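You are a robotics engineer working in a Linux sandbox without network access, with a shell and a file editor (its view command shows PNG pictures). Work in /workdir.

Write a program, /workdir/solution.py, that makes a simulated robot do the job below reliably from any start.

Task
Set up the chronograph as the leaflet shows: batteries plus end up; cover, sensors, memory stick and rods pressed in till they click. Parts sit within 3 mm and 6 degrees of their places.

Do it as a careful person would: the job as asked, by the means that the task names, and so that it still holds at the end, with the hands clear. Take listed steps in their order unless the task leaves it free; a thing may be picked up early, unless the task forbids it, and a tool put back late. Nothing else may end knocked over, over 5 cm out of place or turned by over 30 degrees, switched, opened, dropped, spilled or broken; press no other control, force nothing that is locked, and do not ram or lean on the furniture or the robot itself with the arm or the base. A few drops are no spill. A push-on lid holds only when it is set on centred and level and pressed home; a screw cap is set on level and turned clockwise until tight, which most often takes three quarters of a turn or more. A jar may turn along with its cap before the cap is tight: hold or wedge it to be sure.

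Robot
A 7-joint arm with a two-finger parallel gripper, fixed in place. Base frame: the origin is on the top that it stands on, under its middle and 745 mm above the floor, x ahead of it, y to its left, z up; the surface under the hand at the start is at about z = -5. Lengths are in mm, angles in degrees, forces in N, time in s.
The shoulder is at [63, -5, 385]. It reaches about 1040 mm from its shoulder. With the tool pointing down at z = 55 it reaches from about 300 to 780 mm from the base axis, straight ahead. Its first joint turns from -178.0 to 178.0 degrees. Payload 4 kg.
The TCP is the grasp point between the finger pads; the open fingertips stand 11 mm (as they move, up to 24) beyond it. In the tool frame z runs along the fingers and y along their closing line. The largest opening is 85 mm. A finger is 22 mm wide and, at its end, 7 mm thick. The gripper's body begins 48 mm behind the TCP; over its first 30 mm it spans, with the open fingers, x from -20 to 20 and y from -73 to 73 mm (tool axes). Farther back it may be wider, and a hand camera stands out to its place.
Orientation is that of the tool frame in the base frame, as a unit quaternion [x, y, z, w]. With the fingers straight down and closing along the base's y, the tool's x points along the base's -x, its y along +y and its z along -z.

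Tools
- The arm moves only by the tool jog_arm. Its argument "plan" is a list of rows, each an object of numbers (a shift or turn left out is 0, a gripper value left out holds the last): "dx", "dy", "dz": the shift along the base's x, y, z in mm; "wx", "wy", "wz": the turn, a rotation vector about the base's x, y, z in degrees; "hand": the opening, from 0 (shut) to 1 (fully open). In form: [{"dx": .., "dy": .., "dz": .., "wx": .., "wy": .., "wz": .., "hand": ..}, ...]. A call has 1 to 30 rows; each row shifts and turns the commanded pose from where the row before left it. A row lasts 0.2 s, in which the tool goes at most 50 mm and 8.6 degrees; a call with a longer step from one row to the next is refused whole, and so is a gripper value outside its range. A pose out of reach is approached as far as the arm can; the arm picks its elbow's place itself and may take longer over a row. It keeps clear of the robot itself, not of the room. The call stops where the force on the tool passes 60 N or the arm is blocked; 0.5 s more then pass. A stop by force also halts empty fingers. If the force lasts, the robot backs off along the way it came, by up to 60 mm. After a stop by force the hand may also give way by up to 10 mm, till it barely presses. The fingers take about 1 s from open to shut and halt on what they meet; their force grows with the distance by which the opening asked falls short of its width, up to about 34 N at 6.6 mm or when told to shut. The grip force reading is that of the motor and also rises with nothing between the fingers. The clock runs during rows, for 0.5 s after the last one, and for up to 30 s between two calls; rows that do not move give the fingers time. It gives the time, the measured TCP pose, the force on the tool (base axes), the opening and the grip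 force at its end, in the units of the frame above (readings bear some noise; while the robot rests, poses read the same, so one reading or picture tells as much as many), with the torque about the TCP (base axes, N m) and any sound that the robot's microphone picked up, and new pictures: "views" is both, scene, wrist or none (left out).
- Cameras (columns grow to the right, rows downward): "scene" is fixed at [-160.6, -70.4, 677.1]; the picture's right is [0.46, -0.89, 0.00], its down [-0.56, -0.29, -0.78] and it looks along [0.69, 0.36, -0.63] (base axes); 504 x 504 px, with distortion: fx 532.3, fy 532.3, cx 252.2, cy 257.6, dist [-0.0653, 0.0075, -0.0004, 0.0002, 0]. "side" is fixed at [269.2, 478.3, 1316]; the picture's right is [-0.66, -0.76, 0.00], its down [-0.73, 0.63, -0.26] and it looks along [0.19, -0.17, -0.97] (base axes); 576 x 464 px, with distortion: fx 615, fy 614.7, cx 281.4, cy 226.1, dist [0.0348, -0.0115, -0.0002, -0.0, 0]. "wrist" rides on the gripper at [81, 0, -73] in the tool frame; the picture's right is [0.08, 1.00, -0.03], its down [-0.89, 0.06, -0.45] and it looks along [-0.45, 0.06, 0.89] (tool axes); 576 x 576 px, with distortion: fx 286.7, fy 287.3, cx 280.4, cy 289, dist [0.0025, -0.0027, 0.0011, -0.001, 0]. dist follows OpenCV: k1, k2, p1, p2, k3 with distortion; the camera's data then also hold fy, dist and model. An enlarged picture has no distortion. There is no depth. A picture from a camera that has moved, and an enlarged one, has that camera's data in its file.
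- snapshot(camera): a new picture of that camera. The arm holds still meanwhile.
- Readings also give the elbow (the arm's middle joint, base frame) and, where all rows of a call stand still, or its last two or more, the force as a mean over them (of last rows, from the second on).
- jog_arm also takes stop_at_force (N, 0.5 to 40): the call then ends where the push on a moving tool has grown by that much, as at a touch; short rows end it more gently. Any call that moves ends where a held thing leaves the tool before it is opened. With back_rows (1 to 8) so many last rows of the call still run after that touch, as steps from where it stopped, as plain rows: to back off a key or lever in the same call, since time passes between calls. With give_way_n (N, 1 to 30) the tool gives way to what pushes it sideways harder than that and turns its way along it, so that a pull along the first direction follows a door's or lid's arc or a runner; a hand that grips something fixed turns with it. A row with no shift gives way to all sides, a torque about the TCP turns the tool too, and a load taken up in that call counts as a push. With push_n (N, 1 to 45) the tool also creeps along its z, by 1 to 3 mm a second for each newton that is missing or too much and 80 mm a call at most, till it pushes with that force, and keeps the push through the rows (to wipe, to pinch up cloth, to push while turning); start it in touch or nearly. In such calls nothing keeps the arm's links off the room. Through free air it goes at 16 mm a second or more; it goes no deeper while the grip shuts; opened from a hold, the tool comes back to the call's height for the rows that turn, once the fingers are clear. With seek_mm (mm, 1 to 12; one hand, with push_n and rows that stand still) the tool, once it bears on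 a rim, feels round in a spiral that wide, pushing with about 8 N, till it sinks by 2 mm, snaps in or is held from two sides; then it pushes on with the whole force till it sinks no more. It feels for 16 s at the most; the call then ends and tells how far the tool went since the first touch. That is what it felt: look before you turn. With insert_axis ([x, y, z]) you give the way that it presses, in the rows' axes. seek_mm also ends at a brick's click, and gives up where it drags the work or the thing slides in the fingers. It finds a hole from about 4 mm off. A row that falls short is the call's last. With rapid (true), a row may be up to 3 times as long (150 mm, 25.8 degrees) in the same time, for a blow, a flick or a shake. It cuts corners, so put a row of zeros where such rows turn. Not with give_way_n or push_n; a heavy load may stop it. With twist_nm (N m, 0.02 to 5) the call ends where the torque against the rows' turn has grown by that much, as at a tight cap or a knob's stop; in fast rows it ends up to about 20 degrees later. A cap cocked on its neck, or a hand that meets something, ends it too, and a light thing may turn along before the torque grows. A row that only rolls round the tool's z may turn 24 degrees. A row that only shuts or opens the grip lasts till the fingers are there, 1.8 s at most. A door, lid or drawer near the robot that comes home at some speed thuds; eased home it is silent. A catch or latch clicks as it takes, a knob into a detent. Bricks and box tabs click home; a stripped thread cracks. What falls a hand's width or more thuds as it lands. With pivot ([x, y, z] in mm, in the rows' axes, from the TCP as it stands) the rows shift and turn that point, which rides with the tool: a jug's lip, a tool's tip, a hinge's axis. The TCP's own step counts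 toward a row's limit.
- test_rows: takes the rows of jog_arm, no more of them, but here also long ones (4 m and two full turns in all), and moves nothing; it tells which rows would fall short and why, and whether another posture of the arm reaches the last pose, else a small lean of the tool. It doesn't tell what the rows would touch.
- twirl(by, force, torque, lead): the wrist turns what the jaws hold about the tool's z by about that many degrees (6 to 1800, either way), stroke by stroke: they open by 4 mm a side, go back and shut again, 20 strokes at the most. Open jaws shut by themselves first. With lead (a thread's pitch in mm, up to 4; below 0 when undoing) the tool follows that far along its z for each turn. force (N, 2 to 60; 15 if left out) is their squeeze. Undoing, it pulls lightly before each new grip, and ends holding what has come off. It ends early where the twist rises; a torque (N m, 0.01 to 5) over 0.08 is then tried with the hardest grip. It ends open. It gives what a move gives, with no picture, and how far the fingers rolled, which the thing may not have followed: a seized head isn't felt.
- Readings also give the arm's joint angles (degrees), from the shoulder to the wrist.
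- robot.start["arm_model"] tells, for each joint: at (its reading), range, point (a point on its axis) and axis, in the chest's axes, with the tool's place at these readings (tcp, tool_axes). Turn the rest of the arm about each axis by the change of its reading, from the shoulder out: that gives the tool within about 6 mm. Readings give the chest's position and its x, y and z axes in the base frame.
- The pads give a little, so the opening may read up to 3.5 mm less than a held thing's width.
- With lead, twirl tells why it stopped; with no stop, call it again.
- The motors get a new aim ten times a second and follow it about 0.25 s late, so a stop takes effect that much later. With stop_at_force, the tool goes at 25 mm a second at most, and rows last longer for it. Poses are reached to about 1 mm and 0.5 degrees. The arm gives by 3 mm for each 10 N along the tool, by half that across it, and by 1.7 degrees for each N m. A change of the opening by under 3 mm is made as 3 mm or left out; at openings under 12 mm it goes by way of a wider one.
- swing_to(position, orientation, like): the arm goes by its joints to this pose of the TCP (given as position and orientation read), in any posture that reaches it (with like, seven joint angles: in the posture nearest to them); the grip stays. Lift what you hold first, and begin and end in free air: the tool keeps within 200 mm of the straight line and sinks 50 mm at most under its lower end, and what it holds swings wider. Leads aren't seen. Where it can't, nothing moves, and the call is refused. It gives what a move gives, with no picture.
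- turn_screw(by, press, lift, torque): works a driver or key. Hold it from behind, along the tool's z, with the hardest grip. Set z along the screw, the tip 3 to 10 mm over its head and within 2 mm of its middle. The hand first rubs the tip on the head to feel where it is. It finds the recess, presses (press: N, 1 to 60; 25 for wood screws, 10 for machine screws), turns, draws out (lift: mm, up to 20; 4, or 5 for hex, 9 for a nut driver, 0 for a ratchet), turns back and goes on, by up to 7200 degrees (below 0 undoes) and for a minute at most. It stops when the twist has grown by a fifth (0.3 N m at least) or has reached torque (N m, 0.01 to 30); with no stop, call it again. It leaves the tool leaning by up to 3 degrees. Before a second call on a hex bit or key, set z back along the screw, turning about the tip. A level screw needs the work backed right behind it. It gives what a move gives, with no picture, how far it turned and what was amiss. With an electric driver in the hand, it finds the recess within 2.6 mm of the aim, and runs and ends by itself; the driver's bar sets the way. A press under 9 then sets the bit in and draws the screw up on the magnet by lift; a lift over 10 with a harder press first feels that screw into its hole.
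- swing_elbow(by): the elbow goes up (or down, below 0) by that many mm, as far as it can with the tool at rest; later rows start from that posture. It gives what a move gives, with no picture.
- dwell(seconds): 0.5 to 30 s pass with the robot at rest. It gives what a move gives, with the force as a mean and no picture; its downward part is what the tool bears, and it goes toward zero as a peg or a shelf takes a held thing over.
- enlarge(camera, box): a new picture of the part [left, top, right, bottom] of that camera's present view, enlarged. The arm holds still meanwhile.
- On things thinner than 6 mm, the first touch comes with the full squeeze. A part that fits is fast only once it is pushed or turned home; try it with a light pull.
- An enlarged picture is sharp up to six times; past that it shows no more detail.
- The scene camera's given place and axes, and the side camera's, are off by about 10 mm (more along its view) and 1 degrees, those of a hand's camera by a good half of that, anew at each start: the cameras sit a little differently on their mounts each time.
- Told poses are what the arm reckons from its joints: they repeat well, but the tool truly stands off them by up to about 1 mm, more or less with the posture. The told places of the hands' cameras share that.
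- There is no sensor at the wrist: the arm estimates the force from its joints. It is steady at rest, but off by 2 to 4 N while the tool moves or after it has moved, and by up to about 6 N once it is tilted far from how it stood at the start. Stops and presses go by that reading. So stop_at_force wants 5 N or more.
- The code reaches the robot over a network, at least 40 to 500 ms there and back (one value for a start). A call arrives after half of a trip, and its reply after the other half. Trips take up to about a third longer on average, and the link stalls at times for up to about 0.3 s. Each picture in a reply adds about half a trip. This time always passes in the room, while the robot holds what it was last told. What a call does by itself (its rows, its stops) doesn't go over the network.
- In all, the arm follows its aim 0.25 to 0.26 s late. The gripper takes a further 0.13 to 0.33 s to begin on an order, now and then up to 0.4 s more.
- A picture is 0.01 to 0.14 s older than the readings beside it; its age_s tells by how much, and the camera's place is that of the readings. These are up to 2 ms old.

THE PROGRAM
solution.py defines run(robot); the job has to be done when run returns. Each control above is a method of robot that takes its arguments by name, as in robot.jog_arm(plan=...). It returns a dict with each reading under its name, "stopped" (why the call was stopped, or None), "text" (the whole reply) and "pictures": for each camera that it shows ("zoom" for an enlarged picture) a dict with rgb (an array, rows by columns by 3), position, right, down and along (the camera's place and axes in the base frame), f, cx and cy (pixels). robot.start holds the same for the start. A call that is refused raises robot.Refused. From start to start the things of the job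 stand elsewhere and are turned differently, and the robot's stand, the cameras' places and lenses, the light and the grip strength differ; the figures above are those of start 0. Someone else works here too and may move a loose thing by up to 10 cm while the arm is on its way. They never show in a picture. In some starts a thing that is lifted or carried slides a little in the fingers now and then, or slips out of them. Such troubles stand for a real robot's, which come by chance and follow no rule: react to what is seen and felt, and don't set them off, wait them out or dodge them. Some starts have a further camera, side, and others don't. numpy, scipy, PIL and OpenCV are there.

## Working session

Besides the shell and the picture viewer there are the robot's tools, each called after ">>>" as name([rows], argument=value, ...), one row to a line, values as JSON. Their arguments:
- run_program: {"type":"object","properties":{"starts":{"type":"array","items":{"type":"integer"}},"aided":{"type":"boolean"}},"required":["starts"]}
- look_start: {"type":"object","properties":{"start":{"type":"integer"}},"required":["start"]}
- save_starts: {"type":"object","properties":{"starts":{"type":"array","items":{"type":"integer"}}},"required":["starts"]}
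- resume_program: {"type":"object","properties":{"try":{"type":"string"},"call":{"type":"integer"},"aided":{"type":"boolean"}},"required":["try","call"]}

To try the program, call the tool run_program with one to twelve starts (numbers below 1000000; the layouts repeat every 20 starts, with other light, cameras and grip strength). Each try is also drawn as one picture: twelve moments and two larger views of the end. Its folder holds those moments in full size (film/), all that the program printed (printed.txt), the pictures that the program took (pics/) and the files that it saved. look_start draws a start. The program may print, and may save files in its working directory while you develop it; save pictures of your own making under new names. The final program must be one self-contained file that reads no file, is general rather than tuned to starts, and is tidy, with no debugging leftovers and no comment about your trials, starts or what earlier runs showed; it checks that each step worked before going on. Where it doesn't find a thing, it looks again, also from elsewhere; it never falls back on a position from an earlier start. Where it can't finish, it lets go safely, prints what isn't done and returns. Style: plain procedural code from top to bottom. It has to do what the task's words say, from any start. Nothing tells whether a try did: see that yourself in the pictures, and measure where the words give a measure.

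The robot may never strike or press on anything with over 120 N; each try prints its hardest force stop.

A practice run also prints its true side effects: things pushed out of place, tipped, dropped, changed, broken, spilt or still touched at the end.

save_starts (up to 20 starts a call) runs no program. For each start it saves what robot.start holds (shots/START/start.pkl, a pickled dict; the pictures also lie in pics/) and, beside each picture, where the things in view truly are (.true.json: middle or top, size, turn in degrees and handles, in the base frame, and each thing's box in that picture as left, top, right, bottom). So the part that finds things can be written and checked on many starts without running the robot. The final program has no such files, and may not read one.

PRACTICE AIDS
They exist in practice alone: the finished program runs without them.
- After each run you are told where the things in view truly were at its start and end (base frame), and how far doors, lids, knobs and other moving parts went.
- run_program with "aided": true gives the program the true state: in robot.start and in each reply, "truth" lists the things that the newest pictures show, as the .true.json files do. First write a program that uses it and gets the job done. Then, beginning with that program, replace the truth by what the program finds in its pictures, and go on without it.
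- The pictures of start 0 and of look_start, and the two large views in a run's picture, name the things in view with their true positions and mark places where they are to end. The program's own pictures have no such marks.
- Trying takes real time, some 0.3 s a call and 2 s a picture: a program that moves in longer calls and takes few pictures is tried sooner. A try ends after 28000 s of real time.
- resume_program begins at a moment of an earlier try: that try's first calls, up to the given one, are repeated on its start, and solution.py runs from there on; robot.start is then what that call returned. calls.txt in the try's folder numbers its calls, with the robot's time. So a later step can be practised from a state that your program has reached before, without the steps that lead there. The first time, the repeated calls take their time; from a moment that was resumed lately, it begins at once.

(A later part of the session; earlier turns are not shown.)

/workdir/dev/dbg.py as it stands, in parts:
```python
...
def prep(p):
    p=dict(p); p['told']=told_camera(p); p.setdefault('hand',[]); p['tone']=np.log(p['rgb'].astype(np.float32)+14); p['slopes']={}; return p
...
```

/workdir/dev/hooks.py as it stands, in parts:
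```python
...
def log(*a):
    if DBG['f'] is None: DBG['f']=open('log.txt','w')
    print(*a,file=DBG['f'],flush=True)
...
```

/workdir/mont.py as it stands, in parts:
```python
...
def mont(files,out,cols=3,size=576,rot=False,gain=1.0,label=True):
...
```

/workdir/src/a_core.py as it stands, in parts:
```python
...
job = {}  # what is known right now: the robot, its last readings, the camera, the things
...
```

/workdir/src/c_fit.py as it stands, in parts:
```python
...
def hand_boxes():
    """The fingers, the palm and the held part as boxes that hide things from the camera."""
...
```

```bash
cd /workdir && cat dev/exp1.py dev/hooks.py dev/dbg.py build.py view.py mont.py tr.py
```

```text
def begin(robot):
    job.update({"robot": robot, "clicks": 0, "held": None, "things": [], "scale": 1.0, "table": -5.0, "area": None,
                "camera fix": np.eye(4), "lens": robot.start["pictures"]["wrist"]})
    note(robot.start)
    job["mount"] = np.linalg.inv(job["tool"]) @ told_camera(job["lens"])

def survey_pictures():
    pictures=[]
    for azimuth in (-55,-20,15,50,80)[::1 if job['joints'][0]<10 else -1]:
        pose=shift(*SHOULDER[:2])@turn('z',azimuth)@shift(420,0,440)@downward(90,26)
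        if go_to_one(pose[None]):
            pictures.append(take([0,0,576,576]))
            for x in (0,144,288): pictures.append(take([x,70,x+288,358]))
    return pictures

def calibrate(base):
    pictures=[]
    top=apply(scaled('base',base['pose']),[0,0,18])[0]
    out=bearing(top-SHOULDER)
    for heading,tilt,distance in ((130,8,270),(60,26,430),(0,0,230),(-60,35,260),(-130,8,270)):
        h,t,d=np.array(np.meshgrid([0,-20,20],[0,-10,10,-20],[0,50,100])).reshape(3,-1)
        if go_to_one(viewing(top,out+heading+h,tilt+t,distance+d),abs(h)/20+abs(t)/10+d/50):
            pictures.append(zoom(top,175))
    own=[]
    for p in pictures:
        sc,T=slide(p,base,base['pose'],12)
        T,sh=refine([p],base,T,(8,8,12,1,1,3),(6,4,2,1.2))
        log('cal view',round(sc,2),round(sh,2),gap(base['pose'],T))
    def views(x): return [np.linalg.inv(camera(p)@nudge(x[:6]))@scaled('base',moved(base['pose'],x[6:12]))@stretch(1+x[12]) for p in pictures]
    x,sh,n=fit(pictures,base,views,(5,5,5,.6,.6,.6,10,10,10,0,0,3,.04),(8,6,4,3,2,1.2,.8,.8))
    log('CAL',x,x[12]*100,sh,n)
    job['camera fix']=job['camera fix']@nudge(x[:6]); job['scale']*=1+x[12]; base['pose']=moved(base['pose'],x[6:12])
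    job['table']=base['pose'][2,3]-18*job['scale']; log('table',job['table'],'scale',job['scale'])

LOW={'battery':34,'cover':10,'green sensor':19,'red sensor':19,'stick':24,'rod':104,'screen':2.5}
ACROSS={'battery':(0,),'cover':(0,),'green sensor':(0,90),'red sensor':(0,90),'stick':(0,),'rod':(0,),'screen':(90,)}
def plan(part,goal,out,depth):
    kind=part['kind']; size=size_of(kind); best=(np.inf,)
    sym=turn('z',np.arange(0,360,15 if kind in('battery','rod') else 180))
    for tilt in (0,10,-10,20,-20,30,-30,40,48):
        own=abs(tilt)/15+(tilt/25)**2
        if own>best[0]: continue
        for a in ACROSS[kind]:
            w=size[0 if a else 1]; t=np.radians(tilt)
            inset=min(7,(size[2]-LOW[kind]*job['scale'])/2)
            h=LOW[kind]*job['scale']+inset*np.cos(t)+11*abs(np.sin(t))-size[2]/2
            G=shift(z=h)@downward(a,tilt)@shift(z=inset-fingertip(w))
            A=part['pose']@sym@G; B=goal@sym@G
            c1,q1=way_costs(np.stack([A@shift(z=-65),A,shift(z=out+8)@A,shift(z=out+8)@A@shift(z=-40)],1),w+14,[part])
            c2,q2=way_costs(np.stack([shift(z=depth+10)@B@shift(z=-40),shift(z=depth+10)@B,B,B@shift(z=-55)],1),w+10,[part])
            i,j=c1.argmin(),c2.argmin()
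            if own+c1[i]+c2[j]<best[0]: best=(own+c1[i]+c2[j],tilt,w,G,sym[i],q1[i],sym[j],q2[j])
    return best
def creep(pose,back):
    for d in back:
        glide(d@pose,step=6 if d is back[0] else 2,rest=2)
    log('creep err',gap(back[-1]@pose,job['tool']))
def do(part,seat,out,rim):
    base=things('base')[0]; kind=part['kind']; s=job['scale']; size=size_of(kind)
    at=lambda: base['pose']@shift(seat[0]*s,seat[1]*s,(seat[2]-18)*s+size[2]/2)
    depth=(rim-seat[2])*s
    P=plan(part,at(),out,depth)
    if len(P)<2: log('NO PLAN',kind); return
    c,tilt,w,G,s1,q1,s2,q2=P; log('==',kind,round(c,2),tilt,q1,q2)
    set_opening(w+14); part['pose']=part['pose']@s1
    if not travel(part['pose']@G@shift(z=-65),q1): log('NO WAY'); return
    pic=zoom(apply(part['pose'],[0,0,45 if kind=='rod' else 0])[0],35 if kind=='rod' else length(size)/2+8)
    sc,T=slide(pic,part,part['pose'],5); T,sh=refine([pic],part,T); log('seen',round(sc,2),round(sh,2),gap(part['pose'],T)); part['pose']=T
    A=T@G; up=-A[:3,2]
    creep(A,[shift(*up*22),shift(*up*6),np.eye(4)])
    set_opening(0); job['held']=part; job['in hand']=np.linalg.inv(job['tool'])@T; job['in hand'][1,3]=0
    def inhand():
        T0=job['tool']@job['in hand']
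        pic=zoom(T0[:3,3],length(size)/2+3); T0=job['tool']@job['in hand']
        c=shift(*job['in hand'][:3,3])
        x,sh,n=fit([pic],part,lambda x:[np.linalg.inv(camera(pic))@scaled(kind,job['tool']@moved(job['in hand'],x))],(1,1,1,.2,1,.5),(2,1.2,.8,.6))
        log('inhand',x,round(sh,2),n)
    inhand()
    glide(shift(z=out+8)@job['tool'],step=6); glide(job['tool']@shift(z=-40))
    inhand()
    if not travel(shift(z=depth+10)@at()@s2@G@shift(z=-40),q2): log('NO WAY 2'); return 1
    inhand()
    pics=[zoom(base['pose'][:3,3],170),zoom(apply(scaled('base',base['pose']),[seat[0],seat[1],18])[0],60)]
    T,sh=refine(pics,base,base['pose'],(3,3,.01,0,0,1)); log('base',round(sh,2),gap(base['pose'],T)); base['pose']=T
    T,sh=refine(pics[1:],base,base['pose'],(3,3,.01,0,0,.05),(1,.6)); log('base',round(sh,2),gap(base['pose'],T)); base['pose']=T
    B=at()@s2@np.linalg.inv(job['in hand'])
    creep(B,[shift(z=depth+12),shift(z=depth+6),shift(z=depth+2)])
    f0=job['force']
    glide(shift(z=-8)@B,step=1.5,rest=0,stop_at_force=7); log('touch',gap(B,job['tool']),'depth',round(depth,1))
    if gap(B,job['tool'])[2]>depth-2.5:
        jog([np.zeros(6)]*5,push_n=12,seek_mm=3,insert_axis=[0,0,-1]); log('seek',gap(B,job['tool']))
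    if kind not in('battery','screen'):
        for f in (15,25,38):
            n=job['clicks']
            jog([np.zeros(6)]*8,push_n=f,insert_axis=[0,0,-1]); log('push',gap(B,job['tool']))
            if job['clicks']>n: break
    for _ in range(4):
        f=job['force'][2]-f0[2]
        if f<4: break
        glide(shift(z=f/2.6)@job['tool'],step=4)
    log('bottom nominal',((job['tool']@job['in hand'])[2,3]-size[2]/2-job['table'])/s)
    set_opening(w+10); part['pose']=job['tool']@job['in hand']; job['held']=None
    glide(job['tool']@shift(z=-65),step=10)
    pic=zoom(apply(part['pose'],[0,0,45 if kind=='rod' else 0])[0],35 if kind=='rod' else length(size)/2+8)
    log('truth',[(t['centre'],t['tilt'],t['foot_top_z']) for t in DBG['truth'] if NAMES.get(t['name'])==kind and length(t['centre']-part['pose'][:3,3])<30])
def run(robot):
    begin(robot)
    T={}
    def add(L):
        for t in L:
            if t['name'] in NAMES: T[(t['name'],tuple(t['centre']))]=t
    glide(shift(z=90)@job['tool'],step=40)
    survey_pictures()
    for p in DBG['pics']: add(p['truth'])
    for t in T.values():
        k=NAMES[t['name']]; pose=shift(*t['centre'])@turn('z',t['yaw'])
        if k=='leaflet': pose=pose@turn('x',54)
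        if k=='base': job['scale']=t['size'][0]/300; job['table']=t['foot_top_z'][0]; pose[2,3]=job['table']+18*job['scale']
        job['things'].append({'kind':k,'pose':pose})
    log('n things',len(job['things']),job['scale'],job['table'])
    calibrate(things('base')[0])
    for th in job['things']:
        if th['kind'] not in('leaflet','base'): th['pose'][2,3]=job['table']+size_of(th['kind'])[2]/2+{'rod':4,'stick':12}.get(th['kind'],0)*job['scale']
    todo=[(b,(x,22,12),0,41) for b,x in zip(things('battery'),(-30,0,30))]+[(things('cover')[0],(0,22,36),0,62)]
    todo+=[(things('green sensor')[0],(-115,0,22),0,36),(things('red sensor')[0],(115,0,22),0,36),(things('stick')[0],(55,-30,24),12,36)]
    todo+=[(b,(x,y,12),20,36) for b,(x,y) in zip(things('rod'),((-115,-38),(-115,38),(115,-38),(115,38)))]
    todo+=[(b,(x,0,140),0,158) for b,x in zip(things('screen'),(-115,115))]
    for a in todo:
        if do(*a): break

# ======== development hooks
import pickle as _pk, time as _tm, re as _re
np.set_printoptions(precision=2,suppress=True,linewidth=170)
NAMES={'chronograph base':'base','chronograph parts block':'block','chronograph leaflet':'leaflet','battery':'battery','battery cover':'cover','green sensor':'green sensor','red sensor':'red sensor','memory stick':'stick','screen rod':'rod','light screen':'screen'}
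DBG={'n':0,'pics':[],'f':None,'truth':None,'tag':''}
def log(*a):
    if DBG['f'] is None: DBG['f']=open('log.txt','w')
    print(*a,file=DBG['f'],flush=True)
class _Spy:
    def __init__(s,r): s.r=r; s.start=r.start; s.Refused=r.Refused
    def __getattr__(s,name):
        def call(**kw):
            try: r=getattr(s.r,name)(**kw)
            except s.Refused as e:
                log('   REFUSED',name,str(e)[:300],np.array(kw.get('like',0)),np.array(kw.get('position',0))); raise
            DBG['n']+=1
            if r.get('truth'): DBG['truth']=r['truth']
            if 'position' in r:
                std=('time_s','position','orientation','contact_force','mean force','torque','gripper_width','grasp_force','joint','elbow','chest')
                ex=[l[:200] for l in r['text'].split('\n') if not l.startswith(std)]
                ex=[_re.sub('; the commanded pose.*','',l).replace('the force on the tool changed by as much as was asked','touch') for l in ex]
                o={k:v for k,v in kw.items() if k not in('plan','position','orientation','like','insert_axis')}
                if 'plan' in kw: o['d']=[round(sum(x.get(k,0) for x in kw['plan']),1) for k in('dx','dy','dz')]
                log('  #%d %.0fs'%(DBG['n'],r['time_s']),name[:5],*[f'{k}={v}' for k,v in o.items()],'->',r['position'],'F',r['contact_force'],'w',r['gripper_width'],*(['q',np.round(r['joint angles']).astype(int)] if name=='swing_to' else []),*ex)
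            return r
        return call
_take=take
def take(box):
    import inspect
    p=_take(box)
    tag='/'.join(f.function for f in inspect.stack(0)[1:4] if f.function not in('zoom','<listcomp>','w'))
    d={k:v for k,v in p.items() if k not in('tone','slopes','rgb','hand')}
    d.update(n=DBG['n'],tag=tag,truth=DBG['truth'],state=_pk.loads(_pk.dumps({k:v for k,v in job.items() if k not in('robot','lens','survey','grip picture')})))
    p['n']=DBG['n']
    DBG['pics'].append(d); log('  #%d pic'%DBG['n'],tag)
    return p
_run=run
def run(robot):
    t=_tm.time()
    try: _run(_Spy(robot))
    finally:
        _pk.dump(DBG['pics'],open('log.pkl','wb')); log('real',round(_tm.time()-t),'cpu',round(_tm.process_time()))
import pickle,sys,glob,os
sys.path.insert(0,'/workdir')
for f in sorted(glob.glob('/workdir/src/*.py')): exec(compile(open(f).read(),f,'exec'))
from mont import mont
np.set_printoptions(precision=2,suppress=True,linewidth=170)
NAMES={'chronograph base':'base','chronograph parts block':'block','chronograph leaflet':'leaflet','battery':'battery','battery cover':'cover','green sensor':'green sensor','red sensor':'red sensor','memory stick':'stick','screen rod':'rod','light screen':'screen'}
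def prep(p):
    p=dict(p); p['told']=told_camera(p); p.setdefault('hand',[]); p['tone']=np.log(p['rgb'].astype(np.float32)+14); p['slopes']={}; return p
def draw(pic,items,gain=1.5):
    im=(255*(pic['rgb'][:,:,::-1]/255.)**(1/gain)).astype(np.uint8).copy()
    for th,pose in items:
        e=seen_edges(pic,th,np.linalg.inv(camera(pic))@scaled(th['kind'],pose))
        for q in e['places']: cv2.circle(im,tuple((q*16).astype(int)),20,(255,0,255),-1,cv2.LINE_AA,4)
    return im
import sys,glob
open('solution.py','w').write((''.join(open(f).read() for f in sorted(glob.glob('src/*.py'))+[f'dev/{a}.py' for a in sys.argv[1:]])).rstrip()+'\n')
compile(open('solution.py').read(),'solution.py','exec')
import sys,pickle
from mont import mont
r=sys.argv[1]; kw={}; ns=[]
for a in sys.argv[2:]:
    if '=' in a: k,v=a.split('='); kw[k]=eval(v)
    else: ns.append(a)
import glob
d=glob.glob(f'runs/*{r}')[-1]
mont([f'{d}/pics/{int(n):03d}_zoom.png' for n in ns],'/tmp/m.jpg',**{**dict(cols=4,size=400,gain=1.5),**kw})
import sys,cv2,numpy as np
def mont(files,out,cols=3,size=576,rot=False,gain=1.0,label=True):
    ims=[]
    for f in files:
        i=cv2.imread(f) if isinstance(f,str) else f
        if rot: i=i[::-1,::-1].copy()
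        i=cv2.resize(i,(size,size),interpolation=cv2.INTER_AREA)
        if gain!=1: i=(255*(i/255.)**(1/gain)).astype(np.uint8)
        if isinstance(f,str) and label: cv2.putText(i,f.split('/')[-1][:-4],(3,14),0,0.5,(0,255,255),1)
        ims.append(i)
    while len(ims)%cols: ims.append(np.zeros_like(ims[0]))
    cv2.imwrite(out,np.vstack([np.hstack(ims[i:i+cols]) for i in range(0,len(ims),cols)]))
if __name__=='__main__':
    a=sys.argv[1:]; kw={}
    for x in [x for x in a if '=' in x]:
        k,v=x.split('='); kw[k]=eval(v); a.remove(x)
    mont(a,'/tmp/m.jpg',**kw)
import json,pickle,glob
def truth(s):
    out={}
    for c in ['scene','wrist','side']:
        try: t=json.load(open(f'shots/{s}/pics/000_{c}.true.json'))
        except: continue
        for th in t['things']:
            out[(th['name'],tuple(th.get('centre',th.get('top',[0]))))]=th
    return [out[k] for k in sorted(out)]
if __name__=='__main__':
  for s in range(20):
    st=pickle.load(open(f'shots/{s}/start.pkl','rb'))
    print('==',s,st['position'],st['orientation'],st['joint angles'] if 'joint angles' in st else st.keys())
    for th in truth(s):
        print('  ',th['name'],*[[int(x) for x in th[k]] if isinstance(th[k],list) else th[k] for k in th if k not in('name','box')])
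```

```bash
cd /workdir && ls runs runs/007_start0 && grep -n "== cover" -A 60 runs/007_start0/log.txt | cut -c1-220
```

```text
runs:
002_start5
003_start0
004_start0
005_start15
005_start2
006_start0
007_start0

runs/007_start0:
calls.txt
film
film.png
log.pkl
log.txt
pics
printed.txt
solution.py
155:== cover 0.47 0 [ 24.51  38.16   0.   136.46   0.     5.39 -55.51] [ 52.63  32.29   0.   126.27   0.    21.44 -56.37]
156-  #111 171s jog_a d=[0, 0, 0] -> [237.3, 273.3, 128.4] F [-0.3, 0.1, -0.9] w 48.4
157-  #112 174s swing -> [322.7, 120.8, 92.8] F [-1.9, 0.2, 1.1] w 48.4 q [ 24  38   0 136  -3   5 -52]
158-  #113 pic do/run
159-seen 0.82 0.99 [ 0.05 -0.07 -0.    0.    0.   -0.22]
160-  #114 176s jog_a d=[0.7, 0.1, -42.5] -> [323.4, 121.0, 50.0] F [-1.9, -0.8, 1.6] w 48.4
161-  #115 179s jog_a d=[-0.3, -0.1, -15.9] -> [324.0, 121.2, 35.0] F [-0.9, 2.0, -1.5] w 48.4
162-  #116 181s jog_a d=[-0.9, -0.3, -6.9] -> [322.8, 120.4, 27.8] F [-1.0, 1.6, 0.4] w 48.4
163-creep err [-0.25 -0.53 -0.27 -0.06 -0.22  0.01]
164-  #117 183s jog_a d=[0, 0, 0] -> [322.8, 120.5, 27.8] F [-1.0, 1.3, 0.5] w 34.0
165-  #118 pic inhand/do
166-inhand [ 0.08 -0.08 -0.48  0.    0.16  0.17] 0.97 36
167-  #119 184s jog_a d=[0.0, 0.0, 8.0] -> [323.6, 120.7, 36.1] F [-2.2, -1.2, 1.9] w 34.0
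168-  #120 186s jog_a d=[-0.2, 0.1, 40.0] -> [322.7, 120.6, 76.3] F [-1.7, 0.1, -0.1] w 34.0
169-  #121 pic inhand/do
170-inhand [ 0.08 -0.08 -0.51  0.01  0.25  0.16] 0.97 36
171-  #122 188s swing -> [265.3, 271.1, 138.4] F [-2.5, -0.7, 0.3] w 34.0 q [ 53  32   0 126   0  22 -56]
172-  #123 pic inhand/do
173-inhand [-0.01 -0.07 -0.25  0.01  0.36  0.23] 0.89 34
174-  #124 pic do/run
175-  #125 pic do/run
176-base 0.94 [ 0.24  0.41  0.    0.    0.   -0.06]
177-base 0.82 [-0.43  0.01  0.    0.    0.    0.  ]
178-  #126 191s jog_a d=[0.2, 0.1, -38.1] -> [265.4, 270.8, 100.5] F [-2.0, -0.7, -0.1] w 34.0
179-  #127 193s jog_a d=[-0.2, 0.2, -6.5] -> [265.5, 270.9, 94.3] F [-2.7, 0.7, 0.6] w 34.0
180-  #128 194s jog_a d=[-0.3, 0.1, -4.3] -> [264.9, 270.8, 90.0] F [-2.1, -0.4, -1.1] w 34.0
181-creep err [-0.3  -0.2   0.02 -0.28  0.12  0.  ]
182-  #129 198s jog_a stop_at_force=7 d=[0.3, 0.2, -35.3] -> [265.1, 271.4, 67.5] F [-1.9, -1.9, -0.8] w 34.0 stopped in row 18: touch
183-touch [-0.1   0.4   4.75  0.17 -0.01  0.01] depth 25.2
184-  #130 201s jog_a push_n=15 d=[0.0, 0.0, 0.0] -> [265.0, 271.4, 67.4] F [-3.0, -3.8, 15.3] w 34.0
185-push [-0.2   0.4   4.65  0.17 -0.13  0.01]
186-  #131 203s jog_a push_n=25 d=[0.0, 0.0, 0.0] -> [265.0, 271.4, 67.3] F [-4.8, -5.3, 24.1] w 34.0
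187-push [-0.2   0.4   4.55  0.17 -0.13  0.01]
188-  #132 205s jog_a push_n=38 d=[0.0, 0.0, 0.0] -> [265.5, 271.3, 54.3] F [-4.2, -2.0, 29.7] w 33.6
189-push [ 0.3   0.3  -8.45  0.16 -0.36  0.01]
190-  #133 207s jog_a d=[0.0, 0.0, 11.8] -> [264.8, 271.2, 54.5] F [-2.2, 1.2, 1.5] w 33.6
191-bottom nominal 27.51159727651117
192-  #134 208s jog_a d=[0, 0, 0] -> [264.7, 271.1, 54.4] F [-2.5, 0.7, -0.2] w 44.4
193-  #135 210s jog_a d=[-0.1, -0.5, 65.0] -> [264.4, 270.1, 119.4] F [-0.5, 0.1, 2.0] w 44.4
194-  #136 pic do/run
195-truth [([266.0, 270.0, 46.0], 0, [31.0, 61.0])]
196-== green sensor 0.29 0 [41.71 65.21  0.   53.17  0.   61.62 83.29] [ 41.73  40.33   0.   110.21   0.    29.45  44.47]
197-  #137 211s jog_a d=[0, 0, 0] -> [264.4, 270.0, 119.1] F [-0.7, 0.2, 2.1] w 44.4
198-  #138 218s swing -> [551.7, 438.6, 102.3] F [-1.0, -1.9, -1.4] w 44.4 q [41 65 -2 53  2 62 82]
199-  #139 pic do/run
200-seen 0.7 0.9 [ 0.14  0.21 -0.    0.    0.    0.46]
201-  #140 221s jog_a d=[-0.2, 0.9, -43.0] -> [550.8, 439.9, 59.2] F [-2.5, 2.5, -0.5] w 44.4
202-  #141 224s jog_a d=[0.3, -0.7, -16.0] -> [551.1, 439.1, 42.7] F [-1.6, -0.9, -1.3] w 44.4
203-  #142 226s jog_a d=[0.0, 0.1, -5.5] -> [551.3, 439.3, 37.2] F [-2.1, -0.4, 0.2] w 44.4
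204-creep err [ 0.16  0.09 -0.05 -0.15 -0.05 -0.07]
205-  #143 228s jog_a d=[0, 0, 0] -> [551.5, 439.3, 37.5] F [-2.3, -0.4, 0.3] w 29.2
206-  #144 pic inhand/do
207-inhand [-0.22 -0.04 -0.53  0.   -0.5  -0.16] 0.85 55
208-  #145 229s jog_a d=[0.0, 0.0, 8.0] -> [551.4, 438.9, 45.4] F [-1.7, -0.3, -0.1] w 29.2
209-  #146 230s jog_a d=[0.0, 0.1, 40.0] -> [551.0, 439.1, 85.5] F [-0.8, 1.6, 2.2] w 29.2
210-  #147 pic inhand/do
211-inhand [-0.18 -0.01 -0.55  0.   -0.42 -0.14] 0.86 56
212-  #148 234s swing -> [378.0, 285.3, 122.8] F [-0.6, 0.8, -0.2] w 29.2 q [ 42  40   1 110  -1  30  46]
213-  #149 pic inhand/do
214-inhand [-0.22 -0.25 -0.48  0.02 -0.37 -0.02] 0.75 49
215-  #150 pic do/run
```

View /workdir/start0/pics/000_scene.png

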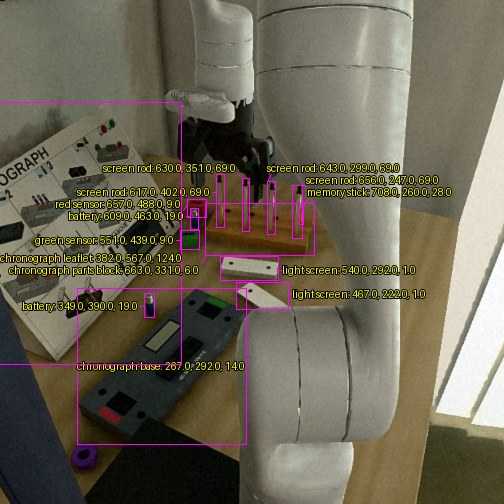

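```bash
cd /workdir && head -45 runs/007_start0/log.txt | cut -c1-200 && python3 view.py 007_start0 55 123 149 207 235 293 348 373 cols=4 size=400
```

```text
  #1 1s jog_a d=[0.0, 0.0, 90.0] -> [405.5, 263.5, 355.1] F [-1.4, 0.1, 1.4] w 85.2
  #2 4s swing -> [132.1, 413.8, 440.3] F [-1.4, -0.3, 1.1] w 85.2 q [ 63  18   1  84 -25  87 111]
  #3 pic survey_pictures/run/run
  #4 pic survey_pictures/run/run
  #5 pic survey_pictures/run/run
  #6 pic survey_pictures/run/run
  #7 7s swing -> [330.5, 321.5, 440.0] F [-2.0, 2.1, 1.8] w 85.2 q [ 30  19  -2  84 -24  87 111]
  #8 pic survey_pictures/run/run
  #9 pic survey_pictures/run/run
  #10 pic survey_pictures/run/run
  #11 pic survey_pictures/run/run
  #12 10s swing -> [465.7, 107.9, 440.3] F [-1.9, 0.9, 1.2] w 85.2 q [ -4  19  -1  83 -25  87 112]
  #13 pic survey_pictures/run/run
  #14 pic survey_pictures/run/run
  #15 pic survey_pictures/run/run
  #16 pic survey_pictures/run/run
  #17 13s swing -> [454.0, -144.2, 439.9] F [-2.3, 0.7, 1.8] w 85.2 q [-38  18   0  84 -25  87 112]
  #18 pic survey_pictures/run/run
  #19 pic survey_pictures/run/run
  #20 pic survey_pictures/run/run
  #21 pic survey_pictures/run/run
  #22 16s swing -> [300.0, -344.5, 440.0] F [-2.6, -0.9, 3.3] w 85.2 q [-72  19   2  83 -25  87 112]
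  #23 pic survey_pictures/run/run
  #24 pic survey_pictures/run/run
  #25 pic survey_pictures/run/run
  #26 pic survey_pictures/run/run
n things 15 0.97 -5.0
  #27 20s swing -> [449.2, -10.4, 301.4] F [-2.8, 2.6, 1.9] w 85.2 q [-18  23  -8 101 -12  64 122]
  #28 23s swing -> [254.2, 272.7, 201.6] F [-1.5, -0.2, 1.0] w 85.2 q [ 37  27 -16 118   2  41 132]
  #29 pic calibrate/run
  #30 26s swing -> [257.5, 245.7, 357.4] F [-2.4, -0.8, 0.7] w 85.2 q [ 22   3  -4 120 -30  61 105]
  #31 pic calibrate/run
  #32 32s swing -> [266.3, 318.1, 161.3] F [-1.6, -2.2, 0.1] w 85.2 q [ 56  32   0 118   0  30  -1]
  #33 pic calibrate/run
  #34 36s swing -> [202.1, 485.1, 177.6] F [-1.2, -0.1, 1.7] w 85.2 q [ 71  34  -6 123 -55  -9   7]
  #35 40s swing -> [205.2, 314.5, 178.7] F [-0.8, -0.8, 2.0] w 85.2 q [  84   36  -16  128 -116  -50   20]
  #36 pic calibrate/run
  #37 45s swing -> [178.3, 500.7, 194.1] F [-2.3, -0.1, -0.1] w 85.2 q [ 70  32  -8 121 -48  -4 -64]
  #38 50s swing -> [287.7, 281.9, 201.5] F [-1.2, 1.6, -0.1] w 85.2 q [  57   28    2  114    7   43 -137]
  #39 pic calibrate/run
cal view 0.74 0.98 [-2.21  3.45  0.87  0.43  0.29  0.55]
cal view 0.76 0.96 [ 3.7   3.19  1.46  0.35 -0.27  0.4 ]
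cal view 0.74 0.99 [ 3.15 -0.57  0.55 -0.04 -0.37  0.62]
cal view 0.74 1.0 [ 0.49 -4.01  1.52 -0.42  0.13  0.3 ]
cal view 0.74 0.99 [-3.69 -2.67  0.76 -0.13  0.5   0.55][ WARN:0@0.011] global loadsave.cpp:275 findDecoder imread_('runs/007_start0/pics/055_zoom.png'): can't open/read file: check file path/integrity
Traceback (most recent call last):
  File "/workdir/view.py", line 9, in <module>
    mont([f'{d}/pics/{int(n):03d}_zoom.png' for n in ns],'/tmp/m.jpg',**{**dict(cols=4,size=400,gain=1.5),**kw})
    ~~~~^^^^^^^^^^^^^^^^^^^^^^^^^^^^^^^^^^^^^^^^^^^^^^^^^^^^^^^^^^^^^^^^^^^^^^^^^^^^^^^^^^^^^^^^^^^^^^^^^^^^^^^^
  File "/workdir/mont.py", line 7, in mont
    i=cv2.resize(i,(size,size),interpolation=cv2.INTER_AREA)
cv2.error: OpenCV(4.12.0) /io/opencv/modules/imgproc/src/resize.cpp:4208: error: (-215:Assertion failed) !ssize.empty() in function 'resize'
```

View /tmp/m.jpg

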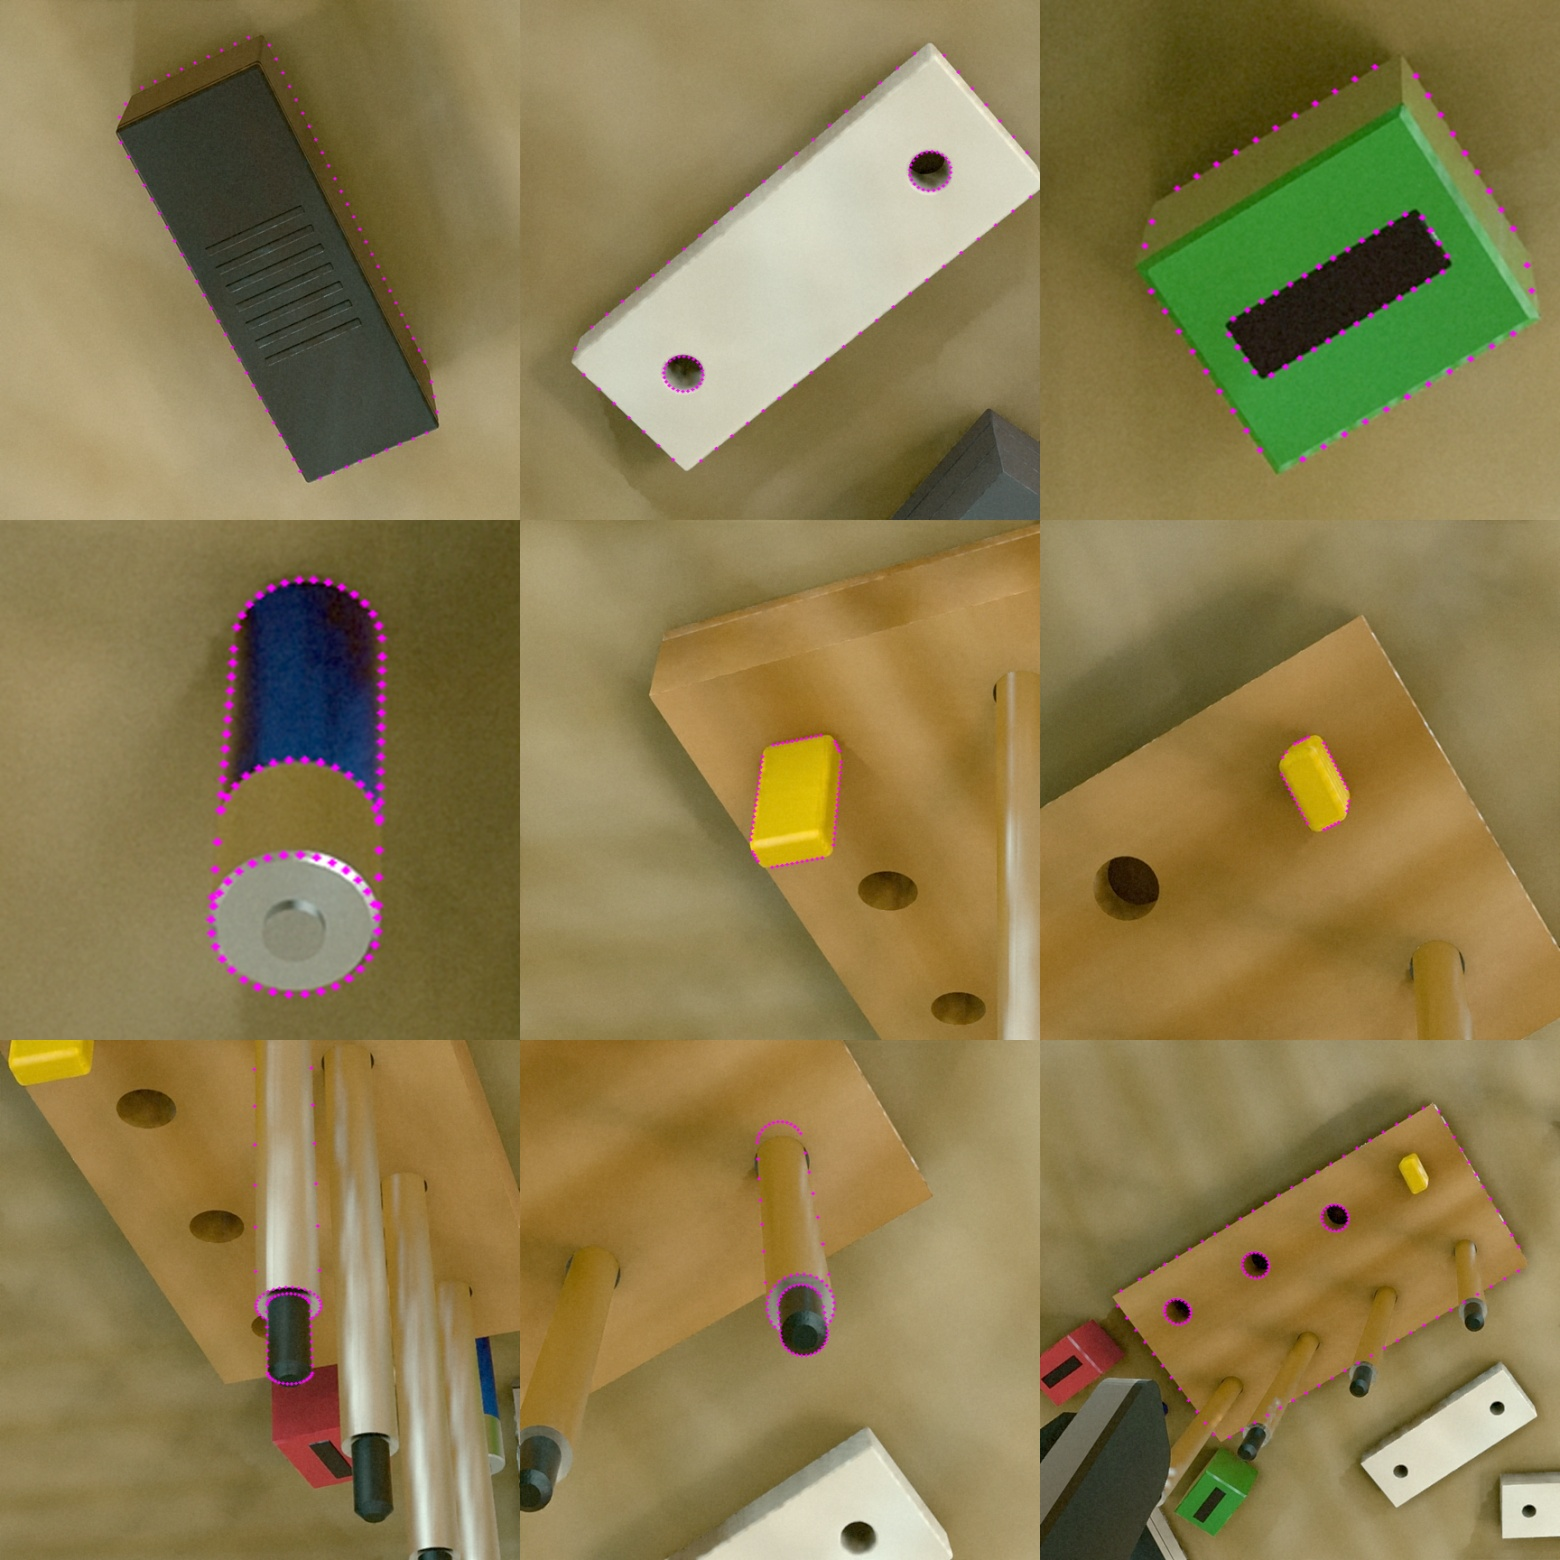

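```bash
cd /workdir && ls runs/007_start0/pics | head -20; ls runs/007_start0/pics | wc -l; ls runs/007_start0/pics | tail -5; head -12 runs/007_start0/calls.txt | cut -c1-150; cat runs/007_start0/printed.txt | head
```

```text
000_scene.json
000_scene.png
000_side.json
000_side.png
000_wrist.json
000_wrist.png
003_zoom.json
003_zoom.png
004_zoom.json
004_zoom.png
005_zoom.json
005_zoom.png
006_zoom.json
006_zoom.png
009_zoom.json
009_zoom.png
010_zoom.json
010_zoom.png
011_zoom.json
011_zoom.png
238
418_zoom.png
419_zoom.json
419_zoom.png
427_zoom.json
427_zoom.png
1 1.4 s jog_arm
2 3.8 s swing_to
3 3.9 s enlarge
4 4.1 s enlarge
5 4.3 s enlarge
6 4.4 s enlarge
7 6.8 s swing_to
8 6.9 s enlarge
9 7.0 s enlarge
10 7.2 s enlarge
11 7.4 s enlarge
12 9.8 s swing_to
```

```bash
cd /workdir && cat >> dev/dbg.py <<'E'
def load(r):
    d=sorted(glob.glob(f'/workdir/runs/*{r}'))[-1]
    L=pickle.load(open(d+'/log.pkl','rb')); F=sorted(glob.glob(d+'/pics/*_zoom.png'),key=lambda f:int(os.path.basename(f).split('_')[0]))
    F=F[len(F)-len(L):] if len(F)>len(L) else F
    for p,f in zip(L,F): p['file']=f
    return {p['n']:p for p in L}
def use(p):
    p=dict(p); p['rgb']=cv2.imread(p['file'])[:,:,::-1].copy(); job.update(pickle.loads(pickle.dumps(p['state'])))
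    p=prep(p); p['hand']=hand_boxes(); return p
E
cat > view.py <<'E'
import sys
exec(open('/workdir/dev/dbg.py').read())
if os.path.exists('/tmp/m.jpg'): os.remove('/tmp/m.jpg')
kw={}; ims=[]
for a in sys.argv[1:]:
    if '=' in a: k,v=a.split('='); kw[k]=eval(v)
    elif not a.isdigit(): L=load(a); name=a
    else:
        im=cv2.imread(L[int(a)]['file']); cv2.putText(im,name+' '+a,(3,20),0,0.7,(0,255,255),2); ims.append(im)
mont(ims,'/tmp/m.jpg',**{**dict(cols=4,size=400,gain=1.5),**kw})
E
python3 view.py 007_start0 55 123 149 207 235 293 348 373 3 7 12 17 cols=4 size=400
```

```text
Traceback (most recent call last):
  File "/workdir/view.py", line 9, in <module>
    im=cv2.imread(L[int(a)]['file']); cv2.putText(im,name+' '+a,(3,20),0,0.7,(0,255,255),2); ims.append(im)
                  ~^^^^^^^^
KeyError: 7
```

View /tmp/m.jpg

```text
The path /tmp/m.jpg does not exist. Please provide a valid path.
```

```bash
cd /workdir && python3 view.py 007_start0 55 123 149 207 235 293 348 373 3 8 13 18 cols=4 size=400
```

```text
(no output)
```

View /tmp/m.jpg

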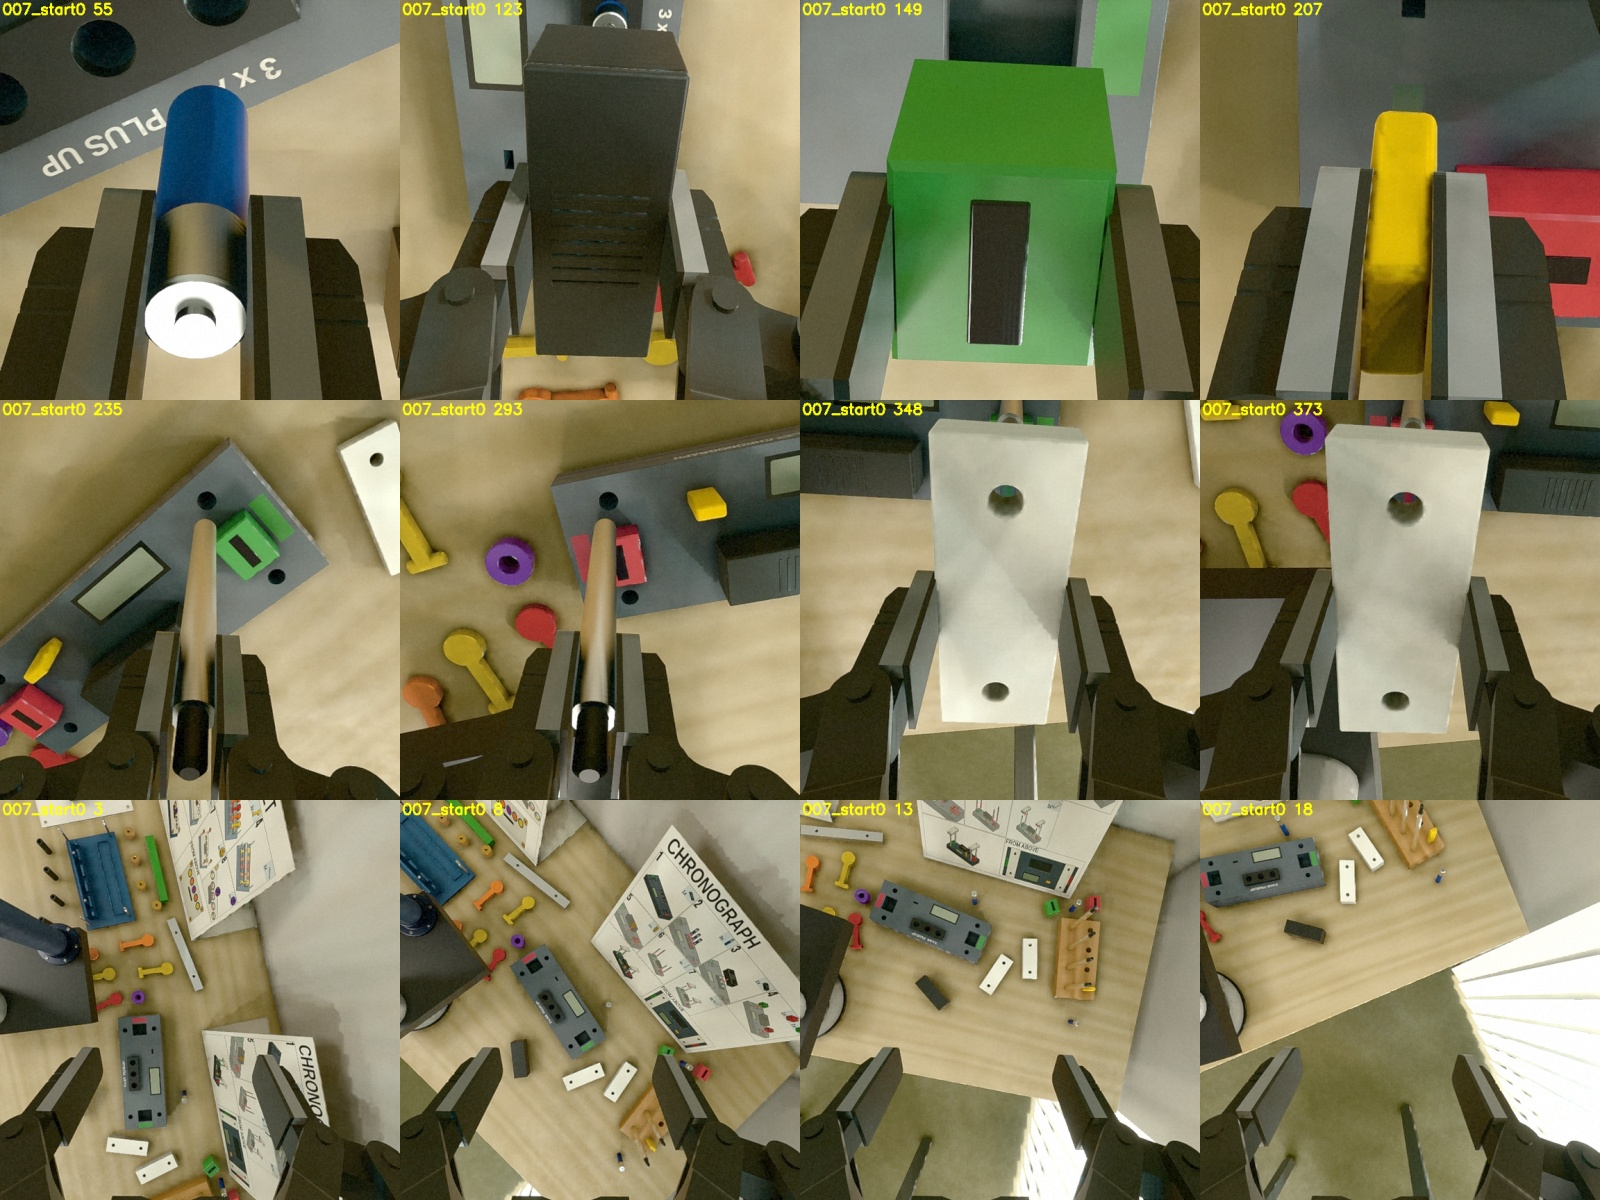

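```bash
cd /workdir && grep -E "^==|touch|push|seek|heard|truth|bottom" runs/007_start0/log.txt | grep -v "^push" | cut -c1-170 | sed -n '14,90p'
```

```text
bottom nominal 11.643187120466155
truth [([266.0, 271.0, 31.0], 0, [6.0, 55.0]), ([237.0, 273.0, 31.0], 0, [6.0, 55.0])]
== cover 0.47 0 [ 24.51  38.16   0.   136.46   0.     5.39 -55.51] [ 52.63  32.29   0.   126.27   0.    21.44 -56.37]
  #129 198s jog_a stop_at_force=7 d=[0.3, 0.2, -35.3] -> [265.1, 271.4, 67.5] F [-1.9, -1.9, -0.8] w 34.0 stopped in row 18: touch
touch [-0.1   0.4   4.75  0.17 -0.01  0.01] depth 25.2
  #130 201s jog_a push_n=15 d=[0.0, 0.0, 0.0] -> [265.0, 271.4, 67.4] F [-3.0, -3.8, 15.3] w 34.0
  #131 203s jog_a push_n=25 d=[0.0, 0.0, 0.0] -> [265.0, 271.4, 67.3] F [-4.8, -5.3, 24.1] w 34.0
  #132 205s jog_a push_n=38 d=[0.0, 0.0, 0.0] -> [265.5, 271.3, 54.3] F [-4.2, -2.0, 29.7] w 33.6
bottom nominal 27.51159727651117
truth [([266.0, 270.0, 46.0], 0, [31.0, 61.0])]
== green sensor 0.29 0 [41.71 65.21  0.   53.17  0.   61.62 83.29] [ 41.73  40.33   0.   110.21   0.    29.45  44.47]
  #155 243s jog_a stop_at_force=7 d=[-0.2, 0.2, -24.3] -> [378.2, 285.0, 60.7] F [-1.7, -0.2, 1.5] w 29.2 stopped in row 14: touch
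touch [ 0.29  0.32  1.84 -0.12 -0.1  -0.12] depth 13.6
  #156 246s jog_a push_n=15 d=[0.0, 0.0, 0.0] -> [378.2, 284.9, 59.5] F [-4.2, -2.5, 14.7] w 29.2 heard: snap
  #157 248s jog_a push_n=25 d=[0.0, 0.0, 0.0] -> [378.2, 284.9, 59.5] F [-5.9, -4.0, 23.5] w 29.2
  #158 250s jog_a push_n=38 d=[0.0, 0.0, 0.0] -> [378.5, 285.8, 53.6] F [-12.2, -7.7, 36.1] w 29.2 heard: pop
bottom nominal 16.58948725329292
  #161 254s jog_a d=[0, 0, 0] -> [378.3, 285.5, 53.5] F [-2.2, 0.4, -1.0] w 38.8 heard: snap
truth [([378.0, 285.0, 31.0], 0, [17.0, 46.0])]
== red sensor 1.33 10 [ 41.09  74.72   0.    31.64   4.15  64.43 -23.58] [ 50.51  36.64 -15.   127.24  -0.83  21.05 114.02]
  #184 294s jog_a stop_at_force=7 d=[0.1, -0.1, -23.2] -> [159.3, 298.8, 65.2] F [-3.4, -0.3, 1.0] w 34.8 stopped in row 10: touch
touch [ 0.33  0.34  5.24 -0.09 -0.1  -0.27] depth 13.6
  #185 296s jog_a push_n=15 d=[0.0, 0.0, 0.0] -> [159.6, 298.8, 63.7] F [-3.9, -2.4, 14.8] w 34.8 heard: snap
  #186 298s jog_a push_n=25 d=[0.0, 0.0, 0.0] -> [159.6, 298.8, 63.6] F [-4.6, -3.6, 25.4] w 34.8
  #187 300s jog_a push_n=38 d=[0.0, 0.0, 0.0] -> [159.6, 298.7, 54.5] F [-4.2, -3.5, 34.5] w 34.8
bottom nominal 16.48209400216243
truth [([156.0, 298.0, 31.0], 0, [17.0, 46.0])]
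== stick 1.1 0 [ 21.78  70.98   0.    36.19   0.    72.83 -11.78] [ 64.13  35.12   0.   122.92   0.    21.96 -67.85]
  #213 345s jog_a stop_at_force=7 d=[-0.5, 0.1, -21.0] -> [215.2, 324.0, 72.0] F [-3.3, -0.7, 0.2] w 8.8 stopped in row 10: touch
touch [-0.1  -0.1   4.04 -0.19  0.24 -0.  ] depth 11.6
  #214 347s jog_a push_n=15 d=[0.0, 0.0, 0.0] -> [215.0, 324.1, 67.7] F [-2.9, -3.0, 15.0] w 8.8 heard: snap
  #215 349s jog_a push_n=25 d=[0.0, 0.0, 0.0] -> [215.0, 324.1, 67.7] F [-3.5, -4.6, 25.1] w 8.8
  #216 351s jog_a push_n=38 d=[0.0, 0.0, 0.0] -> [215.7, 323.8, 59.2] F [-4.9, -6.6, 34.7] w 8.8
bottom nominal 14.988458073730746
truth [([216.0, 324.0, 40.0], 0, [18.0, 62.0])]
== rod 0.19 0 [22.42 56.94  0.   54.58  0.   68.48 41.58] [ 44.98  33.27   0.   101.55   0.    45.19  -3.59]
  #241 389s jog_a stop_at_force=7 d=[-0.4, -0.9, -33.0] -> [380.5, 323.3, 155.5] F [-1.9, 0.7, -0.4] w 11.6 stopped in row 6: touch
touch [ 0.27  1.11 22.62  0.08 -0.21 -0.1 ] depth 23.3
  #242 408s jog_a push_n=12 seek_mm=3 d=[0.0, 0.0, 0.0] -> [379.9, 325.0, 132.3] F [-1.6, -3.1, 10.5] w 11.2 the tool went since the first touch: [-1.2, 1.5, -1.2]
seek [-0.33  2.81 -0.58 -0.42 -0.52  0.51]
  #243 410s jog_a push_n=15 d=[0.0, 0.0, 0.0] -> [381.4, 325.8, 132.3] F [-1.2, -5.1, 14.9] w 11.2
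  #244 412s jog_a push_n=25 d=[0.0, 0.0, 0.0] -> [382.7, 326.3, 122.6] F [-1.0, -3.6, 18.8] w 11.2
  #245 414s jog_a push_n=38 d=[0.0, 0.0, 0.0] -> [383.4, 325.9, 99.5] F [-1.3, -10.0, 38.9] w 11.2 heard: snap
bottom nominal -22.47385523661979
truth []
== rod 0.2 0 [27.06 58.55  0.   51.03  0.   70.42 48.94] [ 38.09  28.23   0.   111.67   0.    40.1    3.21]
  #270 454s jog_a stop_at_force=7 d=[-0.2, -0.2, -33.2] -> [376.0, 248.9, 134.4] F [-2.4, -0.2, 1.3] w 11.6 stopped in row 21: touch
touch [ 0.22  0.35  1.72 -0.14 -0.05 -0.06] depth 23.3
  #271 456s jog_a push_n=15 d=[0.0, 0.0, 0.0] -> [378.1, 250.3, 134.2] F [-2.5, -0.5, 14.9] w 11.6
  #272 458s jog_a push_n=25 d=[0.0, 0.0, 0.0] -> [376.5, 249.2, 126.9] F [-5.3, -3.0, 22.1] w 11.2 heard: snap
  #273 460s jog_a push_n=38 d=[0.0, 0.0, 0.0] -> [378.4, 250.6, 99.4] F [-3.4, -3.6, 33.8] w 11.2
bottom nominal -22.274089705962332
truth []
== rod 0.22 0 [31.54 61.01  0.   45.57  0.   73.41 39.46] [ 73.62  23.46   0.   120.98   0.    35.56  -2.23]
  #299 502s jog_a stop_at_force=7 d=[0.4, 0.2, -33.1] -> [158.4, 335.9, 133.3] F [-2.2, -0.8, 1.5] w 11.6 stopped in row 20: touch
touch [-0.05  0.18  0.93 -0.34 -0.11 -0.08] depth 23.3
  #300 505s jog_a push_n=15 d=[0.0, 0.0, 0.0] -> [158.9, 337.3, 133.0] F [-1.9, -2.1, 14.8] w 11.6
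  #301 507s jog_a push_n=25 d=[0.0, 0.0, 0.0] -> [159.2, 338.0, 127.0] F [-1.1, -3.4, 21.3] w 11.6
  #302 509s jog_a push_n=38 d=[0.0, 0.0, 0.0] -> [159.1, 337.8, 99.3] F [-1.8, -3.5, 30.6] w 11.2 heard: snap
bottom nominal -22.06435697287944
truth []
== rod 0.4 0 [35.74 64.48  0.   37.84  0.   77.68  5.26] [ 70.17  16.76   0.   133.39   0.    29.86   1.32]
  #326 550s jog_a stop_at_force=7 d=[0.4, 0.1, -32.6] -> [153.8, 263.5, 132.3] F [-1.5, -0.3, 0.3] w 11.6 stopped in row 18: touch
touch [ 0.15  0.43  0.92 -0.25 -0.04  0.16] depth 23.3
  #327 552s jog_a push_n=15 d=[0.0, 0.0, 0.0] -> [154.3, 264.6, 131.7] F [-1.8, -0.2, 14.0] w 11.6
  #328 554s jog_a push_n=25 d=[0.0, 0.0, 0.0] -> [153.7, 263.1, 124.5] F [-1.9, -2.5, 21.6] w 11.6 heard: snap
  #329 556s jog_a push_n=38 d=[0.0, 0.0, 0.0] -> [154.2, 264.3, 99.5] F [-2.2, -2.5, 25.7] w 11.6
bottom nominal -20.833319595205037
truth []
== screen 0.2 0 [ 28.49  47.47   0.   103.3    0.    29.22  46.51] [ 41.7   28.87   0.   105.56   0.    45.57  44.62]
  #354 592s jog_a stop_at_force=7 d=[-0.5, -0.3, -27.7] -> [378.5, 286.0, 161.5] F [-3.7, -1.1, 1.3] w 38.8 stopped in row 11: touch
touch [ 0.33  0.67  5.12  0.02 -0.15 -0.26] depth 17.5
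bottom nominal 145.28495972087117
truth [([379.0, 286.0, 139.0], 0, [132.0, 146.0])]
== screen 0.27 0 [31.21 55.39  0.   81.34  0.   43.27 76.79] [ 72.22  17.73   0.   125.67   0.    36.6   13.91]
  #379 629s jog_a stop_at_force=7 d=[0.5, -0.1, -27.4] -> [155.5, 300.4, 157.4] F [-2.6, 0.1, -1.6] w 38.8 stopped in row 17: touch
touch [ 0.11  0.37  1.52  0.02  0.01 -0.03] depth 17.5
```

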